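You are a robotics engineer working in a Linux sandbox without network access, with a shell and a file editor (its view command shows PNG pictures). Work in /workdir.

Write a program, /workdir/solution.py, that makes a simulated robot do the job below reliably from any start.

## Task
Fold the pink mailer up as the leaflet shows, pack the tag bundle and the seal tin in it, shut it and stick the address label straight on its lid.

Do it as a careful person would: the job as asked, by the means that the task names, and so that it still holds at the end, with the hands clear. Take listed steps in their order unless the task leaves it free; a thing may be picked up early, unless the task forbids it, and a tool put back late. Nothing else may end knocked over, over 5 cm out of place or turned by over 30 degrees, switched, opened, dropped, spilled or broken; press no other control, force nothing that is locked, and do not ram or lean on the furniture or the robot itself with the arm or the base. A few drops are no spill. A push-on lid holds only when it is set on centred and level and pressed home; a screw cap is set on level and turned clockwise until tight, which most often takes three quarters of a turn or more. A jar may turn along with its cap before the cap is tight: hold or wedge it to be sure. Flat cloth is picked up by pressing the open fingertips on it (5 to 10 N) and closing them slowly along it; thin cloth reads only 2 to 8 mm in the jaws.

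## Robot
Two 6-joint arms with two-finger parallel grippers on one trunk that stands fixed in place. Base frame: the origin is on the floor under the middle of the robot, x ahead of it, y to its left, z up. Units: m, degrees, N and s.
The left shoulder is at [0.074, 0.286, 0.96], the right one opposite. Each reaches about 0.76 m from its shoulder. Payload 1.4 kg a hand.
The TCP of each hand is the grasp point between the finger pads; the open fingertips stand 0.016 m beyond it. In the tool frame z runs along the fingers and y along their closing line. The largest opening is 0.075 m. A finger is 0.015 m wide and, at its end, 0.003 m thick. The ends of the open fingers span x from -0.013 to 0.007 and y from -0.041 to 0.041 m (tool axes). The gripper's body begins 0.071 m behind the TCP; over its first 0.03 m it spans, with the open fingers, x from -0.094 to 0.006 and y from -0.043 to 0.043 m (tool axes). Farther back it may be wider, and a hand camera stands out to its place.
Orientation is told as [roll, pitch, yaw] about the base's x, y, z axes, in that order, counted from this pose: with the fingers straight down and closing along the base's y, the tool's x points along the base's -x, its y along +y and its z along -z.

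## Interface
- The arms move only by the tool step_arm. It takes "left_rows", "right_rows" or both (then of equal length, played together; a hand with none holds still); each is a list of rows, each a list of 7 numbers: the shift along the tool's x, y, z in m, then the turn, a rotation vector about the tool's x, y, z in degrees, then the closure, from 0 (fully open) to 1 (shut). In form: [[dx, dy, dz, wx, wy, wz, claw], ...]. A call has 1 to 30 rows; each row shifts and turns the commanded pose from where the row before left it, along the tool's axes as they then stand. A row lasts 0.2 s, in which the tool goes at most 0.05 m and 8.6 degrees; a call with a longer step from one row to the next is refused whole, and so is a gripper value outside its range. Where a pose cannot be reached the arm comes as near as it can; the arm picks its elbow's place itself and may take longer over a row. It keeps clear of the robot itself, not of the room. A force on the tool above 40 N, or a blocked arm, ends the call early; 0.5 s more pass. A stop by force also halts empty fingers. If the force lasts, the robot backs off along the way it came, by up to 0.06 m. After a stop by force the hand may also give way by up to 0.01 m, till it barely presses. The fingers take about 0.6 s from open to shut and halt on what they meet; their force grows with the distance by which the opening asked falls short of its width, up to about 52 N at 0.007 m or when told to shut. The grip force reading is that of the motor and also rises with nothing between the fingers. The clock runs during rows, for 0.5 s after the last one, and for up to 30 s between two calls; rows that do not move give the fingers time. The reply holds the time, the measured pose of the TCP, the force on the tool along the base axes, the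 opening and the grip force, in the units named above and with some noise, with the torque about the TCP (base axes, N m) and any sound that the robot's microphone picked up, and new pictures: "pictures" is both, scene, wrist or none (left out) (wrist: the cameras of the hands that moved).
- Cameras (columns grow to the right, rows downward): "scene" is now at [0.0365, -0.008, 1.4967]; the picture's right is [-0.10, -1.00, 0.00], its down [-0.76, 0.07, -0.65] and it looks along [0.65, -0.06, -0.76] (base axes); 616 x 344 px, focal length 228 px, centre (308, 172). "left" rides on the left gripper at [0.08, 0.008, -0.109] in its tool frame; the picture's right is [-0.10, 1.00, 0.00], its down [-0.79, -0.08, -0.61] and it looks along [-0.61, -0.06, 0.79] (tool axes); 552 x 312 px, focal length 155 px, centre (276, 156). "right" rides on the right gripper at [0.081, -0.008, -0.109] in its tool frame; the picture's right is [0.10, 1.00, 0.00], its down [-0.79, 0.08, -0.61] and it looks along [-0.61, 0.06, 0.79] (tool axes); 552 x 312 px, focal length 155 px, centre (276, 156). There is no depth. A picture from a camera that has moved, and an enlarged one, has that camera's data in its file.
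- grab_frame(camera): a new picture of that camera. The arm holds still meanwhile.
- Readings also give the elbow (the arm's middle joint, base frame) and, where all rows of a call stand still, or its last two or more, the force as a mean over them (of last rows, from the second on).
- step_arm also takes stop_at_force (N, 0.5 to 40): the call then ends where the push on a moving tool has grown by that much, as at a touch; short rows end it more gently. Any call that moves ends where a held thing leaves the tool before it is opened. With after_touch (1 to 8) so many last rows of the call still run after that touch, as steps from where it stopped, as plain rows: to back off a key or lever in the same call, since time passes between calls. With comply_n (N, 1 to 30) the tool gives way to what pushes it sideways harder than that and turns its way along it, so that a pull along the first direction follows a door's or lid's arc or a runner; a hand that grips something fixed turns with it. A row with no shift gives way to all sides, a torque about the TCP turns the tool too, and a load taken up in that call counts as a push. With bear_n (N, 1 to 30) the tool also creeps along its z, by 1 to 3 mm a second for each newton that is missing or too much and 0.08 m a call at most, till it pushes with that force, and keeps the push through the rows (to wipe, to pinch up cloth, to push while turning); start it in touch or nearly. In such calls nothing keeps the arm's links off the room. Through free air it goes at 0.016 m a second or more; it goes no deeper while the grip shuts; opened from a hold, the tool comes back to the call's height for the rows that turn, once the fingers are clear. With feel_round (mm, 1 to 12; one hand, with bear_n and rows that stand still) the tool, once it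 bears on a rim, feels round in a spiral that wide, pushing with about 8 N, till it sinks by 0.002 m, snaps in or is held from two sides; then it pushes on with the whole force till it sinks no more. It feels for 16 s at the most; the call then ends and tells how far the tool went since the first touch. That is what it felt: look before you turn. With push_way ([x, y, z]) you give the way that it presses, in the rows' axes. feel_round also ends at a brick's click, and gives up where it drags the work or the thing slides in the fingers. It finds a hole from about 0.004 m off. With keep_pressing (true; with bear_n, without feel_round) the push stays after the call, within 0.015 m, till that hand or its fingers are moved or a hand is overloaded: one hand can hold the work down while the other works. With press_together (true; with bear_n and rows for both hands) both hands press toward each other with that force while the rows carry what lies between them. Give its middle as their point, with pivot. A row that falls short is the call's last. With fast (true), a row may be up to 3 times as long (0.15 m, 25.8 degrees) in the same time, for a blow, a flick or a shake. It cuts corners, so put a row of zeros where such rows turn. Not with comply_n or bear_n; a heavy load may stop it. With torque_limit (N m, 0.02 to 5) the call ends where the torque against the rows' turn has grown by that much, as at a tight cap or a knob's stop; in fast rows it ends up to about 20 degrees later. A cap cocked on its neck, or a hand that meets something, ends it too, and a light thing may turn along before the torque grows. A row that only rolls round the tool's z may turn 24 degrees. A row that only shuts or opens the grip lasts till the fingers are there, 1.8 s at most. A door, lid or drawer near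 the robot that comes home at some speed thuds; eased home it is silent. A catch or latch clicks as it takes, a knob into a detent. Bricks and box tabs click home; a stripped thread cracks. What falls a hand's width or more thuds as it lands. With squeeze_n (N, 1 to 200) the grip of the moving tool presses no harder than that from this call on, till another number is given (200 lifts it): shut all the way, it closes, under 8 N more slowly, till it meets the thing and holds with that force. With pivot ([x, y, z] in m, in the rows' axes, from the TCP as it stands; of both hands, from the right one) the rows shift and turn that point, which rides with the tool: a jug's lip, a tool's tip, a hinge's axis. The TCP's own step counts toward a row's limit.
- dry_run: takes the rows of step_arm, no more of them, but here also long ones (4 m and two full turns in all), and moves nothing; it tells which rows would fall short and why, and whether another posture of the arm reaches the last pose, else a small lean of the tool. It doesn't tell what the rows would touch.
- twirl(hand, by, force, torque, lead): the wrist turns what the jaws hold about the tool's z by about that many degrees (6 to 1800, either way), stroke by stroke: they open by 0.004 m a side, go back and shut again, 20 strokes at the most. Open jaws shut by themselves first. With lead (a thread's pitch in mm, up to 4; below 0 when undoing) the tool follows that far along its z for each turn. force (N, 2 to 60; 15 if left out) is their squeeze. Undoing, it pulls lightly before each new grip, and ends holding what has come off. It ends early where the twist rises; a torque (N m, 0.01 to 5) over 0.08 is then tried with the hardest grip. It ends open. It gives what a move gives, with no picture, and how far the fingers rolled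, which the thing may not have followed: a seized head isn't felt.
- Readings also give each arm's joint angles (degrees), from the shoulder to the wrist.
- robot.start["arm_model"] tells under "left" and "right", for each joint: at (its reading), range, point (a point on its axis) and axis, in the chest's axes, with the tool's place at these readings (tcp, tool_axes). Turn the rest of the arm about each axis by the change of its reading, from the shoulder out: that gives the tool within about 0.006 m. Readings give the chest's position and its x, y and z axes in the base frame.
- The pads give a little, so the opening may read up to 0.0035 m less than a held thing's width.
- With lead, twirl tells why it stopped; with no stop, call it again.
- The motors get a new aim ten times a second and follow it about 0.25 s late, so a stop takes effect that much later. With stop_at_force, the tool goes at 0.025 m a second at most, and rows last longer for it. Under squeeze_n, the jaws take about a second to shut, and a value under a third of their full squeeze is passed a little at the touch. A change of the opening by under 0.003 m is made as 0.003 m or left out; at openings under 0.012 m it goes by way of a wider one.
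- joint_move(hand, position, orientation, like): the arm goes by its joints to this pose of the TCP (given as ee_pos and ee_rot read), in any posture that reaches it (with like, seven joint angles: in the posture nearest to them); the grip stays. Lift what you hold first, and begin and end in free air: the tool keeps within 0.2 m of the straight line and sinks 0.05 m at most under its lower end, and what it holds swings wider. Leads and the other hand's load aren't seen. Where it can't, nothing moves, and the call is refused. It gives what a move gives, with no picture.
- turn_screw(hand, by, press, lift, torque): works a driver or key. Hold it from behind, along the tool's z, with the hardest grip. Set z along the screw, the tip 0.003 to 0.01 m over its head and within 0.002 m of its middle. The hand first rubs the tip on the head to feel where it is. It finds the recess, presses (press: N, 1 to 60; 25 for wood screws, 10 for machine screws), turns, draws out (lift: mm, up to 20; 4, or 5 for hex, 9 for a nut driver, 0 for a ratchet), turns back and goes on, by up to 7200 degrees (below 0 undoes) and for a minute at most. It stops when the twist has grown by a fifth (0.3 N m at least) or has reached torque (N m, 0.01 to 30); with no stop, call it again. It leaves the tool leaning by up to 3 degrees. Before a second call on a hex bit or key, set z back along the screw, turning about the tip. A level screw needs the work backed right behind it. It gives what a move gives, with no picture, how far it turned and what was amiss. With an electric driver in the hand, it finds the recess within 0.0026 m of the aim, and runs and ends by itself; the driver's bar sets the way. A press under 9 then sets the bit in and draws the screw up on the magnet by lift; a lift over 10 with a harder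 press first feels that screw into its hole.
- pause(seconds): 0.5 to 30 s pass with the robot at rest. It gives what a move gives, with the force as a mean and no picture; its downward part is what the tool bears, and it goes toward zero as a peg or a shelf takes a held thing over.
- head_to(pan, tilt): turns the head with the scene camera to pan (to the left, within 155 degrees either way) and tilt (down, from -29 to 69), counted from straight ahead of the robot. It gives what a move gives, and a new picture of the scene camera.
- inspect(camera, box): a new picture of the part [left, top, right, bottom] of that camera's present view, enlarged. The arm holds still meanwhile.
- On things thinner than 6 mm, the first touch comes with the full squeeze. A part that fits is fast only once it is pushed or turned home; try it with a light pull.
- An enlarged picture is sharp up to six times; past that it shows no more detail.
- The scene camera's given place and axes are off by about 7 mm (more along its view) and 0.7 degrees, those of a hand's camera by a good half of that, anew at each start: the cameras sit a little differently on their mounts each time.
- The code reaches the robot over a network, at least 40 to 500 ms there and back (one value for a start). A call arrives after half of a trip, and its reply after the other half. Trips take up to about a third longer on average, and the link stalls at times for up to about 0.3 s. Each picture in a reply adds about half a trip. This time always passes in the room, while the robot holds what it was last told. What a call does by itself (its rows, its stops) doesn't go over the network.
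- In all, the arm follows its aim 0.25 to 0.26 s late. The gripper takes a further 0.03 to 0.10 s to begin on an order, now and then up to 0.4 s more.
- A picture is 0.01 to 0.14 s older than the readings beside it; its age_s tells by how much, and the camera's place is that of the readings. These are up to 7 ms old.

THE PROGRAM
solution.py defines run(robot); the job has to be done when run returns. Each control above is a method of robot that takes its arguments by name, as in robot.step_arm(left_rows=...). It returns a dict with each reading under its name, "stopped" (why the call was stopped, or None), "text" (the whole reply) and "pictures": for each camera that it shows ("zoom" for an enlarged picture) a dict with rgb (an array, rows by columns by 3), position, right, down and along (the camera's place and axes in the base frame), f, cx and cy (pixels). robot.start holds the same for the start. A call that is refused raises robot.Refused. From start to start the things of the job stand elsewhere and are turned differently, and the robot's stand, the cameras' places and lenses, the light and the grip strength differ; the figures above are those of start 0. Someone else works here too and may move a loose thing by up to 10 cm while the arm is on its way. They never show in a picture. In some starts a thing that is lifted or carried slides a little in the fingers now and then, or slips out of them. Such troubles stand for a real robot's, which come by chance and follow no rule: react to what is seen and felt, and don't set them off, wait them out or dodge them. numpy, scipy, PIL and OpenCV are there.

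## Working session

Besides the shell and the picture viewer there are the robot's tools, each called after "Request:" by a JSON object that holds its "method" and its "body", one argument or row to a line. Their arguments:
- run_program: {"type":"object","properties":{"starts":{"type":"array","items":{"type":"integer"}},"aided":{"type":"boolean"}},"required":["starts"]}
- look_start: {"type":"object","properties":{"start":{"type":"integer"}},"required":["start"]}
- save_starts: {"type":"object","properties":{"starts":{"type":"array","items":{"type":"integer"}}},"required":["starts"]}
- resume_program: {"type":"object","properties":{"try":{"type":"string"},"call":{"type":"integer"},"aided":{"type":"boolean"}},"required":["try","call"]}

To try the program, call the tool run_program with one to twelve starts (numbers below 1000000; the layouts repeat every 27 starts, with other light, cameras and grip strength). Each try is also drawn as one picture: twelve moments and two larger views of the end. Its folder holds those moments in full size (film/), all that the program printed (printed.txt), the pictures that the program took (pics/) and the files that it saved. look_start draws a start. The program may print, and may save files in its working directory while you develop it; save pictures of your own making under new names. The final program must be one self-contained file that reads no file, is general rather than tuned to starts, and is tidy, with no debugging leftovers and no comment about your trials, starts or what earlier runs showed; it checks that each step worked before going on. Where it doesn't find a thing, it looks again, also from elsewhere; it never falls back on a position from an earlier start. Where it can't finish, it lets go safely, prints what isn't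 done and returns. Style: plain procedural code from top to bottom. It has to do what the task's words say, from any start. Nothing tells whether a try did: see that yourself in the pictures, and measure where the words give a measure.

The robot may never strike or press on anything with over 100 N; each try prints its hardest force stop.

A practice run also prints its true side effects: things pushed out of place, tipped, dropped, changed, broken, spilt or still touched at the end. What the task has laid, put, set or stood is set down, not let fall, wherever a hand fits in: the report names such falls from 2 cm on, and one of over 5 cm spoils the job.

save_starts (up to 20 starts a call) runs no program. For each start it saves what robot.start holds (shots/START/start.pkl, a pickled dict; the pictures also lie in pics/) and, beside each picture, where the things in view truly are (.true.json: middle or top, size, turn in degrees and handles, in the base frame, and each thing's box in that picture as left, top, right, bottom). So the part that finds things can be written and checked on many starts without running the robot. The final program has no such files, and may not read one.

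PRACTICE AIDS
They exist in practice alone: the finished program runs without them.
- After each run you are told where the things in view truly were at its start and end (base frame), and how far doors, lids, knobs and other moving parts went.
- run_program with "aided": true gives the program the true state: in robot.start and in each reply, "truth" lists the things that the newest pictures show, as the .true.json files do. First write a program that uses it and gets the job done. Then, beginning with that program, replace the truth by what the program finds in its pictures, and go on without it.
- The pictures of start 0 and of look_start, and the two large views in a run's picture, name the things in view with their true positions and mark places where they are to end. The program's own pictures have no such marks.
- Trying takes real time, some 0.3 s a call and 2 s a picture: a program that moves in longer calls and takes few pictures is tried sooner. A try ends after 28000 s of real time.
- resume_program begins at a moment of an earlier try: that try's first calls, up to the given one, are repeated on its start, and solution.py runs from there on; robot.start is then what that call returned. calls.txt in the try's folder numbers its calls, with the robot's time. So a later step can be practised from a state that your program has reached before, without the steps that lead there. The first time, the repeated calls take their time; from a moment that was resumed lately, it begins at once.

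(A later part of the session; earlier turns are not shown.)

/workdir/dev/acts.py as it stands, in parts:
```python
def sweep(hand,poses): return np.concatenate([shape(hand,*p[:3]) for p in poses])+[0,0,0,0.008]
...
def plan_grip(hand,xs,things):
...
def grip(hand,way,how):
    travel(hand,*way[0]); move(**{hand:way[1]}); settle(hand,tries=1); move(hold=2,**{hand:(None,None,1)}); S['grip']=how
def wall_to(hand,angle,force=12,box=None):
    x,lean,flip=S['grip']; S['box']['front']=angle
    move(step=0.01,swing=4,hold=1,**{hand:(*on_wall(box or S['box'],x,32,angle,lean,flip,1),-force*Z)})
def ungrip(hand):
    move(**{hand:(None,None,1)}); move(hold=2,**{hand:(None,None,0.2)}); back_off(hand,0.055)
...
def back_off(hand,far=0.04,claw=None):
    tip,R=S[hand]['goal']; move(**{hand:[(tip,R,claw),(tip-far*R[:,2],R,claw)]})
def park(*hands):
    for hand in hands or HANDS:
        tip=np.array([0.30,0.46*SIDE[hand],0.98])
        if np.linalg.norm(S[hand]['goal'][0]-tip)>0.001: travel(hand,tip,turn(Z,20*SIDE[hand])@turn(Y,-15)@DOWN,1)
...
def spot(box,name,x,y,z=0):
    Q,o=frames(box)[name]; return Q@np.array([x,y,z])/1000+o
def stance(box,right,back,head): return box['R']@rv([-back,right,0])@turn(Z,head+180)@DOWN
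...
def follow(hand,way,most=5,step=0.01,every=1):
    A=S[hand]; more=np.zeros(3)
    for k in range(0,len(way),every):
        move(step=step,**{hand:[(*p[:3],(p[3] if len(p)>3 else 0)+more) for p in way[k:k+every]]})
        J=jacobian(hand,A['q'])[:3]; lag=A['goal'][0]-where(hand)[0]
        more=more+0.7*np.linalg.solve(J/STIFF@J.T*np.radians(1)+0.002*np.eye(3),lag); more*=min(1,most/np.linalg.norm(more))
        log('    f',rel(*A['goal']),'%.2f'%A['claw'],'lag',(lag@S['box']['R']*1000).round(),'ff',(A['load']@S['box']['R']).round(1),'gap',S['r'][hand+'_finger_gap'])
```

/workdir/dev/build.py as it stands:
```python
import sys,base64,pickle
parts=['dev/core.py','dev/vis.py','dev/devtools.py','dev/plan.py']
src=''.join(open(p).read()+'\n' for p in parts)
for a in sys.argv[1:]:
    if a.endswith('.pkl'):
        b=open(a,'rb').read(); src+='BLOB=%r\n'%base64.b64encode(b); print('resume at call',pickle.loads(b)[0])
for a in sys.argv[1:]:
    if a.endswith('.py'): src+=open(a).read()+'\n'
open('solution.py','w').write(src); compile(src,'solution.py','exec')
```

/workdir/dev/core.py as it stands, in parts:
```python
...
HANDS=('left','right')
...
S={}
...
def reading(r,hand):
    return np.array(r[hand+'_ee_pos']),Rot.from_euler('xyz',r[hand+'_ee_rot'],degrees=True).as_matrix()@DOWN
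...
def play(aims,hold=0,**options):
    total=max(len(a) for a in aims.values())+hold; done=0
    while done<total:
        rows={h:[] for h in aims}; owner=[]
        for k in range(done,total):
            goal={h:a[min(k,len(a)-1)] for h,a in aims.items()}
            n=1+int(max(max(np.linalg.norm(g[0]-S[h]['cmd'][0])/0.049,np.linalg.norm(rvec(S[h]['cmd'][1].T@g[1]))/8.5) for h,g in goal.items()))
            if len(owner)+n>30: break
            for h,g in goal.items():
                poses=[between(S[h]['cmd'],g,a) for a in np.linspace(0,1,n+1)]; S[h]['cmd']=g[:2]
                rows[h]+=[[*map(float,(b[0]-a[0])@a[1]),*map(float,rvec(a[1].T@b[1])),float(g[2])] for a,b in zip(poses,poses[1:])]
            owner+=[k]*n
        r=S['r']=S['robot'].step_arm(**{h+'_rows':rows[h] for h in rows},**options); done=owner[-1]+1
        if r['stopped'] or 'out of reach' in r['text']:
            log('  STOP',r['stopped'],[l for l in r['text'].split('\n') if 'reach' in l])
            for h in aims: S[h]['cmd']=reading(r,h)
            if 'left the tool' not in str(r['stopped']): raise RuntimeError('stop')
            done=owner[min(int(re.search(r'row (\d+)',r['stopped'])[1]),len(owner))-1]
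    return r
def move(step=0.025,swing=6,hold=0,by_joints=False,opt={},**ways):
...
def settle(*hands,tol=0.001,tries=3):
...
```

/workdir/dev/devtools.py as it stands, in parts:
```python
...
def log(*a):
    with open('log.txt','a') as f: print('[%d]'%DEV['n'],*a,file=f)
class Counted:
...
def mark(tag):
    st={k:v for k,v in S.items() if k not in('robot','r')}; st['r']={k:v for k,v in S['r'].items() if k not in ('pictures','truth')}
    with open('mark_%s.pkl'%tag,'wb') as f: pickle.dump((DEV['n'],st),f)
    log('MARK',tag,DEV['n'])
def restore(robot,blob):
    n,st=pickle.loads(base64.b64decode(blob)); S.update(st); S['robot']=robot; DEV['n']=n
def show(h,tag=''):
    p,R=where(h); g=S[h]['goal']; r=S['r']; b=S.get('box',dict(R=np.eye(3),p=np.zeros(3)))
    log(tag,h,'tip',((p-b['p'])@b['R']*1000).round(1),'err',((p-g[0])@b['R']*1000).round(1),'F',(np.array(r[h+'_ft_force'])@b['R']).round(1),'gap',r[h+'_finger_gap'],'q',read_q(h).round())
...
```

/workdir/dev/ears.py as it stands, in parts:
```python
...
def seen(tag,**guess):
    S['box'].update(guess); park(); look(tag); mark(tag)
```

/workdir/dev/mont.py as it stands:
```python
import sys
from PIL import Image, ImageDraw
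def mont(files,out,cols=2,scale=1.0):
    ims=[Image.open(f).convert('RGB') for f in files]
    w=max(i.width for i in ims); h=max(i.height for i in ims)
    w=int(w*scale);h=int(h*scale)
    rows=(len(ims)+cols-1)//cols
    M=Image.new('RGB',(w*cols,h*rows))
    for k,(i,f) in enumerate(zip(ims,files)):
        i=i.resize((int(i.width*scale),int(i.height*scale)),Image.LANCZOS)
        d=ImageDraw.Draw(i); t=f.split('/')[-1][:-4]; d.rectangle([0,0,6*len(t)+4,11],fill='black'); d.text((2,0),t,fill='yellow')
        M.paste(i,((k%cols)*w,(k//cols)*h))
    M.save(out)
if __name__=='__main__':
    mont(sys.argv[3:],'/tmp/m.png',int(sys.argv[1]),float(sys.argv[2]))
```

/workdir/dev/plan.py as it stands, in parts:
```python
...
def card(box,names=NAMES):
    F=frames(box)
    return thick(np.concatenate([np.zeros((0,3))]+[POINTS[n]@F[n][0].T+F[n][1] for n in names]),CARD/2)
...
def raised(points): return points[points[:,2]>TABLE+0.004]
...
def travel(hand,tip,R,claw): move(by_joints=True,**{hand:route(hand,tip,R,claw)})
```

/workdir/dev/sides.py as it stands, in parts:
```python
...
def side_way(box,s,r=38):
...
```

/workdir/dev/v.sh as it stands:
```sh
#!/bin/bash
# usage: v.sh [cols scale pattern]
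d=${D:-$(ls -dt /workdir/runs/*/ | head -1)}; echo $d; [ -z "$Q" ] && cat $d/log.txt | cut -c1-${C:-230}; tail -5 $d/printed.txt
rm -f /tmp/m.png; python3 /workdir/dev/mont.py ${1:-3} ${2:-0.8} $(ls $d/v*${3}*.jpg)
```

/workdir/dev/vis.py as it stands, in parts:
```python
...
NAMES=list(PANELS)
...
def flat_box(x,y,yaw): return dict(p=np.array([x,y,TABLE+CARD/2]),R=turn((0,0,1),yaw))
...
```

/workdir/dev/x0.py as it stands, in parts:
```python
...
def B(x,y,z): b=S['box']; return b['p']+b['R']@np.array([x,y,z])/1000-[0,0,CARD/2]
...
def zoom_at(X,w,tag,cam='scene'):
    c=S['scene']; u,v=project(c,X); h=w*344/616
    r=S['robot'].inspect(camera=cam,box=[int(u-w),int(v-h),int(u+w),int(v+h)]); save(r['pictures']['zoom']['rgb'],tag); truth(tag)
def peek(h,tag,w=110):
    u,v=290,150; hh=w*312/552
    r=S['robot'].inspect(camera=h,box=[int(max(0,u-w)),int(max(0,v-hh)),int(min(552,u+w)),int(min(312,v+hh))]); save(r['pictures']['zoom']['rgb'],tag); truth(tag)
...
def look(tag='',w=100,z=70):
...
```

```bash
cd /workdir; grep -i -c sound runs/049_start0/log.txt; sed -n '192,198p' runs/049_start0/calls.txt | cut -c1-260; grep ' f (' runs/049_start0/log.txt | tail -7; Q=1 dev/v.sh 5 0.5
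```

```text
0
192 465.4 s step_arm
193 466.5 s step_arm
194 466.8 s inspect
195 468.5 s step_arm
196 470.1 s step_arm
197 470.3 s inspect
198 472.4 s step_arm
[170]     f (107,-5,74 l8,-4 x-3,-9) 0.13 lag [ 6. -5.  1.] ff [-1.7 -0.   0. ] gap 0.0648
[184]     f (142,-5,75 l8,-4 x-3,-9) 0.53 lag [ 8. -4. -3.] ff [-1.5  0.   0.7] gap 0.0352
[185]     f (107,-5,74 l8,-4 x-3,-9) 0.13 lag [ 4. -1.  3.] ff [-0.3 -0.6  0.2] gap 0.0651
[186]     f (80,-4,63 l8,-4 x-3,-9) 0.07 lag [4. 4. 6.] ff [-1.  -0.9 -2. ] gap 0.071
[188]     f (66,-4,44 l7,-4 x-3,-9) 0.14 lag [-3.  4. 19.] ff [-0.7 -0.  -4.1] gap 0.0644
[190]     f (67,-5,31 l5,-4 x-2,-9) 0.40 lag [ 3.  7. 15.] ff [-5.5  0.  -3.6] gap 0.0448
[193]     f (77,-4,21 l2,-4 x-1,-9) 0.73 lag [ 5.  6. 13.] ff [-9.   0.  -1.4] gap 0.0192
/workdir/runs/049_start0/
```

View /tmp/m.png

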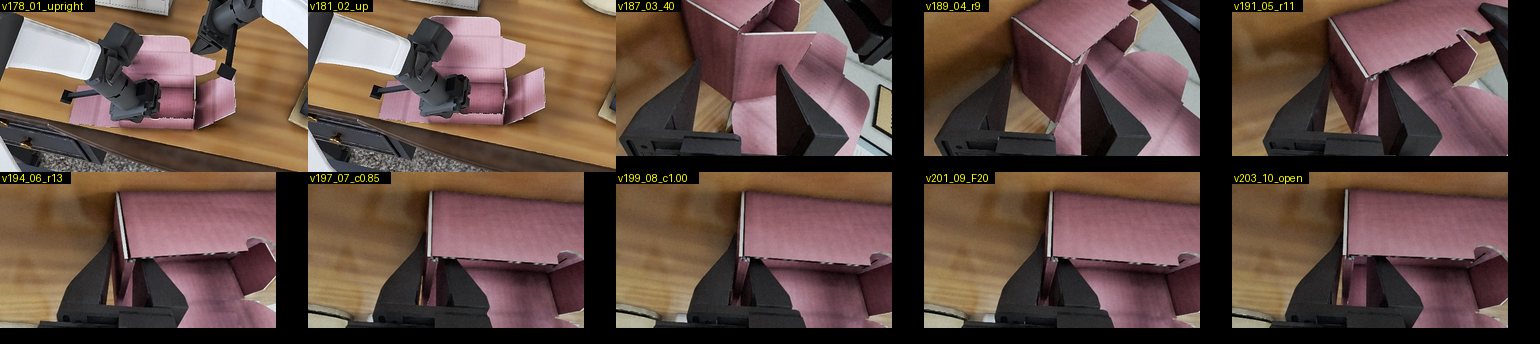

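```bash
cd /workdir; cat > dev/e35.py <<'E'
def rolled(hand,way,load=None):
    if load is None: follow(hand,way[:-1],3,every=2); load=S[hand]['load']
    move(hold=4,**{hand:(*way[-1][:2],0.85,0.7*load)}); move(hold=4,**{hand:(None,None,1,0.6*load)}); peek(hand,'shut',130)
    move(hold=3,**{hand:[(None,None,1),(None,None,0.65)]}); peek(hand,'open',130); back_off(hand,0.07)
def run(robot):
    robot=Counted(robot); restore(robot,BLOB); box=S['box']; way=side_way(box,1)
    r=move(hold=4,right=(*way[-1][:2],0.85,0.7*S['right']['load'])); log(list(r)); log(r['text'][-500:])
    rolled('right',way,S['right']['load']); park('right'); ungrip('left'); box.update(outerR=90,topR=82,innerR=98,fearR=90,bearR=90); seen('k',front=86)
    station=dict(box,**flat_box(0.385,0.15,-90)); way=side_way(station,-1)
    c,o=plan_grip('right',(25,40),np.r_[sweep('left',side_way(box,-1)),raised(card(box,[n for n in NAMES if n not in ('front','fearL')])),S['room']]); log('grip',c,o[1]); grip('right',*o); a=box['front']
    wall_to('right',a,0,dict(box,p=box['p']+0.02*Z)); lifted=dict(station,p=station['p']+0.04*Z); wall_to('right',a,0,lifted); box.update(lifted); zoom_at(B(0,0,30),100,'lifted')
    tip,R=way[0][:2]; entry=[(tip+station['R']@[-0.032,0,z],R,1) for z in (0.03,-0.012)]+[(tip-0.012*Z,R,1)]
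    travel('left',*entry[0]); move(step=0.012,left=entry[1:]+[way[0][:3]]); wall_to('right',88,14,station); box.update(station); look('down'); mark('l')
    rolled('left',side_way(box,-1)); park('left'); ungrip('right'); box.update(outerL=90,topL=82,innerL=98,fearL=90,bearL=90); seen('m',front=86)
E
python3 dev/build.py dev/x0.py dev/acts.py dev/ears.py dev/sides.py dev/e35.py runs/049_start0/mark_j.pkl
```

```text
resume at call 194
```

Request:
{"method": "resume_program", "body": {
  "try": "runs/049_start0",
  "call": 194,
  "aided": true
}}

```text
start 0: the program ran to its end; ended at 547 s after 45 calls; force stops 0; side effects: none; picture: runs/050_start0/film.png
truly, at the start (base frame, m): pink mailer middle [0.428, 0.124, 0.751], turned -103.0 degrees; tag bundle middle [0.436, -0.348, 0.768], turned -18.0 degrees; pink mailer inside top [0.432, 0.123, 0.752], turned -103.0 degrees; seal tin middle [0.412, -0.421, 0.767], turned -18.0 degrees; address label middle [0.464, -0.262, 0.834], turned -18.0 degrees; pink mailer right front ear middle [0.322, 0.038, 0.751], turned to -0.0 degrees (shut 90.0, open 0.0); pink mailer front wall middle [0.345, 0.143, 0.751], turned to 0.0 degrees (shut 90.0, open 0.0); pink mailer right outer wall middle [0.401, 0.012, 0.751], turned to -0.0 degrees (shut 90.0, open 0.0); pink mailer right wall top middle [0.394, -0.019, 0.751], turned to 0.0 degrees (shut 90.0, open 0.0); pink mailer right inner wall middle [0.387, -0.049, 0.751], turned to 0.0 degrees (shut 90.0, open 0.0); pink mailer right back ear middle [0.484, -0.001, 0.751], turned to 0.0 degrees (shut 90.0, open 0.0); pink mailer left front ear middle [0.371, 0.248, 0.751], turned to -0.0 degrees (shut 90.0, open 0.0); pink mailer back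 wall middle [0.511, 0.104, 0.751], turned to -0.0 degrees (shut 90.0, open 0.0); pink mailer left outer wall middle [0.454, 0.236, 0.751], turned to -0.0 degrees (shut 90.0, open 0.0); pink mailer left wall top middle [0.461, 0.266, 0.751], turned to 0.0 degrees (shut 90.0, open 0.0); label feeder middle [0.476, -0.223, 0.796], turned -18.0 degrees
truly, at the end (base frame, m): pink mailer middle [0.393, 0.146, 0.751], turned -90.0 degrees; tag bundle middle [0.436, -0.348, 0.768], turned -18.0 degrees; pink mailer inside top [0.397, 0.146, 0.752], turned -90.0 degrees; seal tin middle [0.412, -0.421, 0.767], turned -18.0 degrees; address label middle [0.464, -0.262, 0.834], turned -18.0 degrees; pink mailer left lid wing middle [0.458, 0.244, 0.865], turned to 13.5 degrees (shut 90.0, open 0.0); pink mailer left inner wall middle [0.394, 0.323, 0.752], turned to 0.5 degrees (shut 90.0, open 0.0); pink mailer left wall top middle [0.393, 0.292, 0.751], turned to 0.6 degrees (shut 90.0, open 0.0); pink mailer left front ear middle [0.358, 0.232, 0.781], turned to 84.4 degrees (shut 90.0, open 0.0); swap goods board middle [0.45, -0.305, 0.754], turned -18.0 degrees; pink mailer left outer wall middle [0.393, 0.261, 0.751], turned to 0.2 degrees (shut 90.0, open 0.0); pink mailer left back ear middle [0.428, 0.233, 0.781], turned to 79.5 degrees (shut 90.0, open 0.0); pink mailer tuck flap middle [0.474, 0.145, 0.943], turned to -1.2 degrees (shut 90.0, open 0.0); label feeder middle [0.476, -0.223, 0.796], turned -18.0 degrees; pink mailer lid middle [0.463, 0.145, 0.863], turned to -1.0 degrees (shut 90.0, open 0.0); pink mailer front wall middle [0.333, 0.146, 0.779], turned to 83.2 degrees (shut 90.0, open 0.0)
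truly, parts that move: pink mailer right front ear turns from 90 (shut) to 0 (open) degrees: -0 at the start, -0 to 90 on the way, 89.7 at the end; pink mailer front wall turns from 90 (shut) to 0 (open) degrees: 0 at the start, 0 to 89.1 on the way, 83.2 at the end; pink mailer right outer wall turns from 90 (shut) to 0 (open) degrees: -0 at the start, -0 to 90.4 on the way, 89.6 at the end; pink mailer right wall top turns from 90 (shut) to 0 (open) degrees: 0 at the start, 0 to 89.3 on the way, 79.3 at the end; pink mailer right inner wall turns from 90 (shut) to 0 (open) degrees: 0 at the start, 0 to 101 on the way, 99.9 at the end; pink mailer right back ear turns from 90 (shut) to 0 (open) degrees: 0 at the start, 0 to 90 on the way, 89.5 at the end; pink mailer left front ear turns from 90 (shut) to 0 (open) degrees: -0 at the start, -0 to 84.6 on the way, 84.4 at the end; pink mailer back wall turns from 90 (shut) to 0 (open) degrees: -0 at the start, -0 to 91.8 on the way, 83.4 at the end
```

```bash
cd /workdir; C=400 dev/v.sh 4 0.6 | grep -v -E 'lean in'
```

```text
/workdir/runs/050_start0/
[195]   STOP stopped in row 3 (right hand): the held thing left the tool; the commanded pose is now the measured one []
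[196] ['stopped', 'text', 't', 'left_ee_pos', 'left_ee_rot', 'left_ft_force', 'left_mean force', 'left_torque', 'left_finger_gap', 'left_grasp_force', 'left_joint angles', 'left_elbow', 'right_ee_pos', 'right_ee_rot', 'right_ft_force', 'right_mean force', 'right_torque', 'right_finger_gap', 'right_grasp_force', 'right_joint angles', 'right_elbow', "right joints allow a turn about the tool's z of",
[196]  0.0961, 0.7771]
right_ee_rot: [1.1, -17.5, 12.7]
right_ft_force: [-4.2, -9.3, -0.8]
right_mean force: [-4.31, -10.95, -1.72]
right_torque: [-0.08, 0.04, 0.02]
right_finger_gap: 0.0118
right_grasp_force: 1.9
right_joint angles: [51.0, 58.4, 0.0, 63.3, 43.7, 99.9, 36.8]
right_elbow: [0.2139, -0.1099, 1.098]
right joints allow a turn about the tool's z of: [80.0, 0.0]
chest position: [0.0001, 0.0002, 0.96]
chest axes: [[1.0, 0.0, 0.0], [0.0, 1.0, 0.0], [0.0, 0.0, 1.0]]
head pan, tilt: [11.9, 57.9]
[199]    T shut 388 181 751 -79 t0 | front 89 back 84 lid 1 fearL 84 bearL 79 fearR 90 bearR 90 outerR 90 topR 80 innerR 101 wingR 1
[201]    T open 389 181 751 -79 t0 | front 89 back 84 lid 1 fearL 84 bearL 79 fearR 90 bearR 90 outerR 90 topR 79 innerR 100 wingR 1
[208]    T k 421 161 751 -79 t0 | front 83 back 84 tuck -1 fearL 84 bearL 79 topL 1 innerL 1 wingL 14
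[208] MARK k 208
[208] grip 1.4468354552780074 (25, np.int64(45), 180)
[215]    T lifted 383 149 794 -91 t0 | front 83 back 84 fearL 84 bearL 79 fearR 90 bearR 89 outerR 90 topR 79 innerR 100 wingR 1
[219]    T down 379 146 751 -91 t0 | front 88 back 83 fearL 84 bearL 79 outerL 1 topL 1 fearR 90 bearR 90 outerR 90 topR 79 innerR 100
[219] MARK l 219
[220]     f (-177,-22,41 l-8,-4 x3,-9) 1.00 lag [-11. -32. -29.] ff [ 0.7 -0.   1.5] gap 0.0
[221]     f (-150,-5,77 l-8,-4 x3,-9) 1.00 lag [-10. -19. -25.] ff [ 0.2 -2.3 -0.6] gap 0.0
[222]     f (-130,-5,71 l-8,-4 x3,-9) 0.13 lag [ -8. -20. -23.] ff [ 0.6 -2.  -1.6] gap 0.0648
[223]     f (-92,-4,71 l-8,-4 x3,-9) 0.10 lag [-14. -13. -22.] ff [ 2.9 -2.  -3.5] gap 0.0677
[224]     f (-71,-5,52 l-8,-4 x3,-9) 0.04 lag [-10. -13. -20.] ff [ 0.6 -1.7 -5.6] gap 0.0703
[225]     f (-65,-5,37 l-6,-4 x2,-9) 0.26 lag [ -7. -17. -21.] ff [ 1.4 -1.5 -6.3] gap 0.0555
[226]     f (-71,-4,25 l-3,-4 x1,-9) 0.56 lag [-32.  -8. -26.] ff [ 6.7 -1.2 -5.3] gap 0.0326
[227]     f (-77,-4,21 l-2,-4 x1,-9) 0.73 lag [-40. -23. -33.] ff [ 7.4 -0.4 -3.9] gap 0.0207
[230]    T shut 384 143 751 -92 t0 | front 89 back 83 lid -1 fearL 84 bearL 80 outerL 1 wingL 16 fearR 90 bearR 90 outerR 90 topR 79 innerR 100
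[232]    T open 384 144 751 -92 t0 | front 89 back 83 lid -2 fearL 84 bearL 80 outerL 1 topL 1 wingL 14 fearR 90 outerR 90 topR 79 innerR 100
[239]    T m 393 146 751 -90 t0 | front 83 back 83 lid -1 tuck -1 fearL 84 bearL 80 topL 1 wingL 14
[239] MARK m 239
```

View /tmp/m.png

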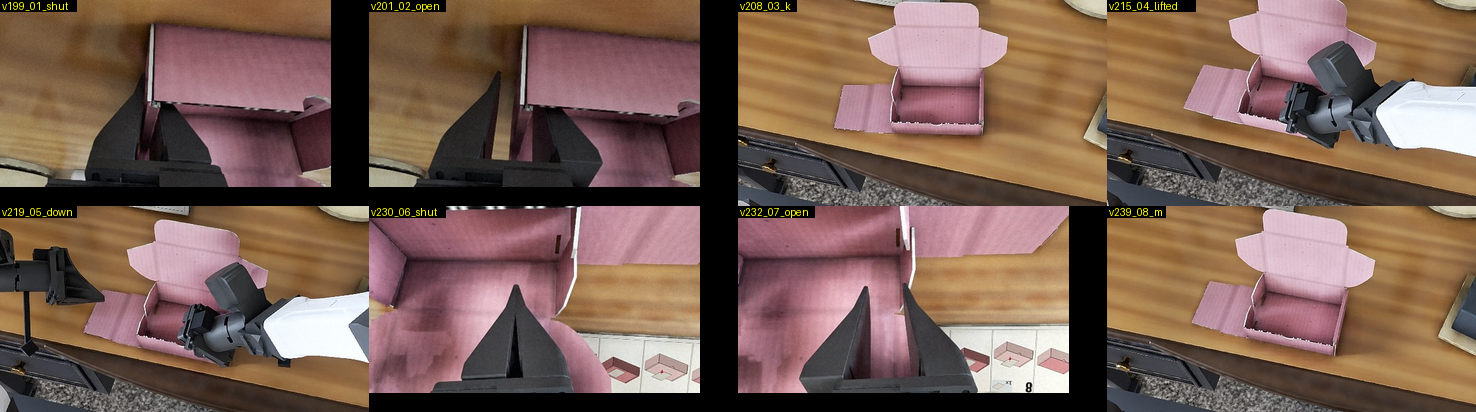

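```bash
cd /workdir; python3 - <<'E'
s=open('dev/core.py').read()
s=s.replace("""            for h in aims: S[h]['cmd']=reading(r,h)
""","""            for h in HANDS: aims.setdefault(h,[(*S[h]['cmd'],S[h]['claw'])]); S[h]['cmd']=reading(r,h)
""")
open('dev/core.py','w').write(s)
s=open('dev/e35.py').read()
s=s.replace("""    r=move(hold=4,right=(*way[-1][:2],0.85,0.7*S['right']['load'])); log(list(r)); log(r['text'][-500:])
    rolled('right',way,S['right']['load']);""","""    rolled('right',way[3:]);""")
open('dev/e35.py','w').write(s)
E
python3 dev/build.py dev/x0.py dev/acts.py dev/ears.py dev/sides.py dev/e35.py runs/049_start0/mark_k.pkl
```

```text
resume at call 183
```

Request:
{"method": "resume_program", "body": {
  "try": "runs/049_start0",
  "call": 183,
  "aided": true
}}

```text
start 0: the program ran to its end; ended at 545 s after 51 calls; force stops 0; side effects: none; picture: runs/051_start0/film.png
truly, at the start (base frame, m): pink mailer middle [0.428, 0.124, 0.751], turned -103.0 degrees; tag bundle middle [0.436, -0.348, 0.768], turned -18.0 degrees; pink mailer inside top [0.432, 0.123, 0.752], turned -103.0 degrees; seal tin middle [0.412, -0.421, 0.767], turned -18.0 degrees; address label middle [0.464, -0.262, 0.834], turned -18.0 degrees; pink mailer right front ear middle [0.322, 0.038, 0.751], turned to -0.0 degrees (shut 90.0, open 0.0); pink mailer front wall middle [0.345, 0.143, 0.751], turned to 0.0 degrees (shut 90.0, open 0.0); pink mailer right outer wall middle [0.401, 0.012, 0.751], turned to -0.0 degrees (shut 90.0, open 0.0); pink mailer right wall top middle [0.394, -0.019, 0.751], turned to 0.0 degrees (shut 90.0, open 0.0); pink mailer right inner wall middle [0.387, -0.049, 0.751], turned to 0.0 degrees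 (shut 90.0, open 0.0); pink mailer right back ear middle [0.484, -0.001, 0.751], turned to 0.0 degrees (shut 90.0, open 0.0); pink mailer left front ear middle [0.371, 0.248, 0.751], turned to -0.0 degrees (shut 90.0, open 0.0); pink mailer back wall middle [0.511, 0.104, 0.751], turned to -0.0 degrees (shut 90.0, open 0.0); pink mailer left outer wall middle [0.454, 0.236, 0.751], turned to -0.0 degrees (shut 90.0, open 0.0); pink mailer left wall top middle [0.461, 0.266, 0.751], turned to 0.0 degrees (shut 90.0, open 0.0); label feeder middle [0.476, -0.223, 0.796], turned -18.0 degrees
truly, at the end (base frame, m): pink mailer middle [0.416, 0.152, 0.751], turned -84.0 degrees; tag bundle middle [0.436, -0.348, 0.768], turned -18.0 degrees; pink mailer inside top [0.419, 0.152, 0.752], turned -84.0 degrees; seal tin middle [0.412, -0.421, 0.767], turned -18.0 degrees; address label middle [0.464, -0.262, 0.834], turned -18.0 degrees; pink mailer left inner wall middle [0.405, 0.255, 0.815], turned to 71.3 degrees (shut 90.0, open 0.0); pink mailer left lid wing middle [0.484, 0.258, 0.863], turned to 14.0 degrees (shut 90.0, open 0.0); pink mailer left front ear middle [0.354, 0.231, 0.788], turned to 84.7 degrees (shut 90.0, open 0.0); pink mailer left outer wall middle [0.405, 0.257, 0.772], turned to 47.2 degrees (shut 90.0, open 0.0); pink mailer left back ear middle [0.445, 0.243, 0.783], turned to 79.7 degrees (shut 90.0, open 0.0); swap goods board middle [0.45, -0.305, 0.754], turned -18.0 degrees; pink mailer tuck flap middle [0.519, 0.162, 0.939], turned to -1.3 degrees (shut 90.0, open 0.0); label feeder middle [0.476, -0.223, 0.796], turned -18.0 degrees; pink mailer lid middle [0.498, 0.16, 0.861], turned to -0.4 degrees (shut 90.0, open 0.0); pink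 mailer front wall middle [0.342, 0.144, 0.774], turned to 52.2 degrees (shut 90.0, open 0.0); pink mailer back wall middle [0.478, 0.158, 0.779], turned to 76.2 degrees (shut 90.0, open 0.0)
truly, parts that move: pink mailer right front ear turns from 90 (shut) to 0 (open) degrees: -0 at the start, -0 to 90 on the way, 79.8 at the end; pink mailer front wall turns from 90 (shut) to 0 (open) degrees: 0 at the start, 0 to 90.1 on the way, 52.2 at the end; pink mailer right outer wall turns from 90 (shut) to 0 (open) degrees: -0 at the start, -0 to 90.4 on the way, 46.2 at the end; pink mailer right wall top turns from 90 (shut) to 0 (open) degrees: 0 at the start, 0 to 91.3 on the way, 45.5 at the end; pink mailer right inner wall turns from 90 (shut) to 0 (open) degrees: 0 at the start, 0 to 105.5 on the way, 58.4 at the end; pink mailer right back ear turns from 90 (shut) to 0 (open) degrees: 0 at the start, 0 to 90.1 on the way, 76.7 at the end; pink mailer left front ear turns from 90 (shut) to 0 (open) degrees: -0 at the start, -0 to 108.3 on the way, 84.7 at the end; pink mailer back wall turns from 90 (shut) to 0 (open) degrees: -0 at the start, -0 to 91.8 on the way, 76.2 at the end
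```

```bash
cd /workdir; C=170 dev/v.sh 4 0.6 | grep -v -E 'lean in'
```

```text
/workdir/runs/051_start0/
[184]     f (142,-5,75 l8,-4 x-3,-9) 0.53 lag [ 8. -4. -4.] ff [-1.5  0.   0.7] gap 0.0352
[185]     f (107,-5,74 l8,-4 x-3,-9) 0.13 lag [4. 0. 4.] ff [-0.3 -0.6  0.2] gap 0.0651
[186]     f (80,-4,63 l8,-4 x-3,-9) 0.07 lag [4. 4. 7.] ff [-0.9 -0.9 -1.9] gap 0.071
[187]     f (66,-4,44 l7,-4 x-3,-9) 0.14 lag [-6.  4. 19.] ff [ 1.8 -0.8 -2.8] gap 0.0644
[188]     f (67,-5,31 l5,-4 x-2,-9) 0.40 lag [ 2.  6. 11.] ff [-3.6 -0.7 -1.5] gap 0.0448
[189]     f (77,-4,21 l2,-4 x-1,-9) 0.73 lag [4. 7. 9.] ff [-7.2 -0.5  0.9] gap 0.0207
[192]    T shut 388 176 751 -79 t0 | front 89 back 84 lid 1 fearL 84 bearL 79 fearR 90 bearR 90 outerR 90 topR 75 innerR 105 wingR 2
[194]    T open 388 176 751 -79 t0 | front 89 back 84 lid 1 fearL 84 bearL 79 fearR 90 bearR 90 outerR 90 topR 73 innerR 106 wingR 2
[201]    T k 394 176 751 -80 t0 | front 83 back 84 lid 1 tuck -1 fearL 84 bearL 79 wingL 14
[201] MARK k 201
[201] grip 2.064436383694681 (25, np.int64(45), 180)
[209]    T lifted 383 151 785 -90 t1 | front 82 back 83 lid 1 fearL 84 bearL 79 fearR 88 bearR 88 outerR 80 topR 46 innerR 68 wingR 1
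[213]    T down 399 156 758 -90 t6 | front 76 back 73 fearL 84 bearL 79 outerL 9 topL 6 innerL 6 fearR 82 bearR 77 outerR 52 topR 44 innerR 60
[213] MARK l 213
[214]     f (-177,-22,41 l-8,-4 x3,-9) 1.00 lag [-1. -1. -3.] ff [0.7 0.  1.5] gap 0.0
[215]     f (-150,-5,77 l-8,-4 x3,-9) 1.00 lag [-1. -0. -0.] ff [ 1.2 -0.1  0.8] gap 0.0
[216]     f (-130,-4,71 l-8,-4 x3,-9) 0.13 lag [-2. -0.  0.] ff [ 1.3 -0.2  0.1] gap 0.0644
[217]     f (-92,-4,71 l-8,-4 x3,-9) 0.10 lag [-4.  5.  1.] ff [ 3.3 -0.3 -1.5] gap 0.0673
[218]     f (-71,-5,52 l-8,-4 x3,-9) 0.04 lag [-1.  4.  5.] ff [ 0.9  0.  -3.5] gap 0.0707
[219]     f (-65,-5,37 l-6,-4 x2,-9) 0.26 lag [1. 1. 1.] ff [ 1.5  0.2 -3.4] gap 0.0555
[220]     f (-71,-5,25 l-3,-4 x1,-9) 0.56 lag [-5. -4. -9.] ff [ 6.5  0.3 -1.9] gap 0.0326
[221]     f (-77,-5,21 l-2,-4 x1,-9) 0.73 lag [ -8.  -5. -11.] ff [ 7.6  0.4 -1.7] gap 0.0237
[224]    T shut 408 151 756 -89 t5 | front 78 back 75 fearL 90 bearL 90 outerL 90 topL 48 innerL 127 wingL 14 fearR 82 outerR 51 topR 45 innerR 59
[226]    T open 409 153 755 -89 t4 | front 78 back 76 fearL 89 bearL 89 outerL 90 topL 34 innerL 110 wingL 14 fearR 82 outerR 51 topR 45 innerR 59
[227]   STOP stopped in row 4 (left hand): the held thing left the tool; the commanded pose is now the measured one []
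[234]    T m 416 152 751 -84 t0 | front 52 back 76 tuck -1 fearL 85 bearL 80 outerL 47 innerL 71 wingL 14
[234] MARK m 234
```

View /tmp/m.png

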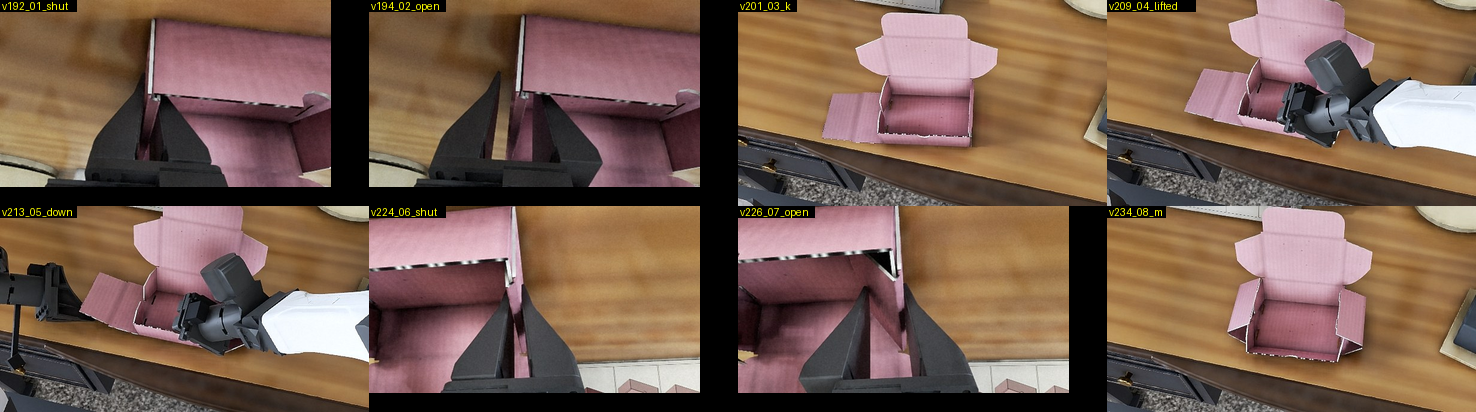

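```bash
cd /workdir; cat > dev/e36.py <<'E'
def run(robot):
    robot=Counted(robot); restore(robot,BLOB); box=S['box']
    R=stance(box,5,-15,0); tip=spot(box,'base',83,0,59.5)
    travel('right',tip+0.04*Z,R,1); move(right=(tip+0.006*Z,R,1)); settle('right',tries=2); zoom_at(B(60,0,40),60,'over')
    for F in (2,5,10,20):
        move(hold=8,right=(tip,R,1,-F*Z)); peek('right','F%d'%F,130); show('right')
    back_off('right'); peek('right','off',130); robot.pause(seconds=25); peek('right','later',130); park(); look('k'); mark('k')
E
python3 dev/build.py dev/x0.py dev/acts.py dev/ears.py dev/sides.py dev/e36.py runs/051_start0/mark_k.pkl
```

```text
resume at call 201
```

Request:
{"method": "resume_program", "body": {
  "try": "runs/051_start0",
  "call": 201,
  "aided": true
}}

```text
start 0: the program ran to its end; ended at 541 s after 19 calls; force stops 0; side effects: none; picture: runs/052_start0/film.png
truly, at the start (base frame, m): pink mailer middle [0.428, 0.124, 0.751], turned -103.0 degrees; tag bundle middle [0.436, -0.348, 0.768], turned -18.0 degrees; pink mailer inside top [0.432, 0.123, 0.752], turned -103.0 degrees; seal tin middle [0.412, -0.421, 0.767], turned -18.0 degrees; address label middle [0.464, -0.262, 0.834], turned -18.0 degrees; pink mailer right front ear middle [0.322, 0.038, 0.751], turned to -0.0 degrees (shut 90.0, open 0.0); pink mailer front wall middle [0.345, 0.143, 0.751], turned to 0.0 degrees (shut 90.0, open 0.0); pink mailer right outer wall middle [0.401, 0.012, 0.751], turned to -0.0 degrees (shut 90.0, open 0.0); pink mailer right wall top middle [0.394, -0.019, 0.751], turned to 0.0 degrees (shut 90.0, open 0.0); pink mailer right inner wall middle [0.387, -0.049, 0.751], turned to 0.0 degrees (shut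 90.0, open 0.0); pink mailer right back ear middle [0.484, -0.001, 0.751], turned to 0.0 degrees (shut 90.0, open 0.0); pink mailer left front ear middle [0.371, 0.248, 0.751], turned to -0.0 degrees (shut 90.0, open 0.0); pink mailer back wall middle [0.511, 0.104, 0.751], turned to -0.0 degrees (shut 90.0, open 0.0); pink mailer left outer wall middle [0.454, 0.236, 0.751], turned to -0.0 degrees (shut 90.0, open 0.0); pink mailer left wall top middle [0.461, 0.266, 0.751], turned to 0.0 degrees (shut 90.0, open 0.0); label feeder middle [0.476, -0.223, 0.796], turned -18.0 degrees
truly, at the end (base frame, m): pink mailer middle [0.394, 0.176, 0.751], turned -80.0 degrees; tag bundle middle [0.436, -0.348, 0.768], turned -18.0 degrees; pink mailer inside top [0.398, 0.177, 0.752], turned -80.0 degrees; seal tin middle [0.412, -0.421, 0.767], turned -18.0 degrees; address label middle [0.464, -0.262, 0.834], turned -18.0 degrees; pink mailer left lid wing middle [0.439, 0.284, 0.865], turned to 14.0 degrees (shut 90.0, open 0.0); pink mailer left inner wall middle [0.364, 0.351, 0.751], turned to -0.0 degrees (shut 90.0, open 0.0); pink mailer left wall top middle [0.369, 0.321, 0.751], turned to 0.0 degrees (shut 90.0, open 0.0); pink mailer left front ear middle [0.327, 0.252, 0.788], turned to 84.5 degrees (shut 90.0, open 0.0); pink mailer left outer wall middle [0.375, 0.29, 0.751], turned to 0.1 degrees (shut 90.0, open 0.0); pink mailer left back ear middle [0.413, 0.269, 0.781], turned to 79.4 degrees (shut 90.0, open 0.0); pink mailer tuck flap middle [0.469, 0.189, 0.944], turned to -1.3 degrees (shut 90.0, open 0.0); swap goods board middle [0.45, -0.305, 0.754], turned -18.0 degrees; pink mailer lid middle [0.461, 0.188, 0.863], turned to 0.7 degrees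 (shut 90.0, open 0.0); label feeder middle [0.476, -0.223, 0.796], turned -18.0 degrees; pink mailer front wall middle [0.322, 0.164, 0.774], turned to 52.2 degrees (shut 90.0, open 0.0)
truly, parts that move: pink mailer right front ear turns from 90 (shut) to 0 (open) degrees: -0 at the start, -0 to 90 on the way, 81.6 at the end; pink mailer front wall turns from 90 (shut) to 0 (open) degrees: 0 at the start, 0 to 90.1 on the way, 52.2 at the end; pink mailer right outer wall turns from 90 (shut) to 0 (open) degrees: -0 at the start, -0 to 90.4 on the way, 51.1 at the end; pink mailer right wall top turns from 90 (shut) to 0 (open) degrees: 0 at the start, 0 to 91.3 on the way, 42.3 at the end; pink mailer right inner wall turns from 90 (shut) to 0 (open) degrees: 0 at the start, 0 to 105.5 on the way, 55.8 at the end; pink mailer right back ear turns from 90 (shut) to 0 (open) degrees: 0 at the start, 0 to 90.1 on the way, 82.5 at the end; pink mailer left front ear turns from 90 (shut) to 0 (open) degrees: -0 at the start, -0 to 84.6 on the way, 84.5 at the end; pink mailer back wall turns from 90 (shut) to 0 (open) degrees: -0 at the start, -0 to 85.3 on the way, 83.8 at the end
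```

```bash
cd /workdir; C=170 dev/v.sh 4 0.6 | grep -v -E 'lean in'
```

```text
/workdir/runs/052_start0/
[206]    T over 394 176 751 -80 t0 | front 83 back 84 lid 1 tuck -1 fearL 84 bearL 79 fearR 90 bearR 90 outerR 90 topR 73 innerR 105 wingR 1
[208]    T F2 394 176 751 -80 t0 | front 83 back 84 lid 1 tuck -1 fearL 84 bearL 79 fearR 90 bearR 90 outerR 90 topR 72 innerR 61 wingR 1
[208]  right tip [85.7 -0.3 58.2] err [ 2.7 -0.3 -1.3] F [-1.   0.4  5. ] gap 0.0 q [ 53.  58. -36.  56.  -4. -49.]
[210]    T F5 394 176 751 -80 t0 | front 83 back 84 lid 1 tuck -1 fearL 84 bearL 79 fearR 90 bearR 89 outerR 89 topR 73 innerR 61 wingR 1
[210]  right tip [86.1 -0.7 57.5] err [ 3.1 -0.7 -2. ] F [ 0.6 -2.   7.1] gap 0.0 q [ 53.  58. -36.  56.  -4. -49.]
[212]    T F10 394 176 751 -80 t0 | front 83 back 84 lid 1 tuck -1 fearL 84 bearL 79 fearR 89 bearR 89 outerR 89 topR 78 innerR 61 wingR 1
[212]  right tip [86.1 -1.1 56.4] err [ 3.1 -1.1 -3.1] F [ 0.1  0.1 10. ] gap 0.0 q [ 53.  59. -36.  56.  -4. -49.]
[214]    T F20 394 176 751 -80 t0 | front 83 back 84 lid 1 tuck -1 fearL 84 bearL 79 fearR 89 bearR 89 outerR 89 topR 81 innerR 61 wingR 1
[214]  right tip [86.3 -1.2 56.2] err [ 3.3 -1.2 -3.3] F [ 0.  -0.9 10.1] gap 0.0 q [ 53.  59. -36.  56.  -4. -49.]
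[216]    T off 394 176 751 -80 t0 | front 52 back 84 lid 1 tuck -1 fearL 84 bearL 79 fearR 82 bearR 82 outerR 51 topR 42 innerR 56 wingR 1
[218]    T later 394 176 751 -80 t0 | front 52 back 84 lid 1 tuck -1 fearL 84 bearL 79 fearR 82 bearR 82 outerR 51 topR 42 innerR 56 wingR 1
[220]    T k 394 176 751 -80 t0 | front 52 back 84 lid 1 tuck -1 fearL 84 bearL 79 wingL 14
[220] MARK k 220
```

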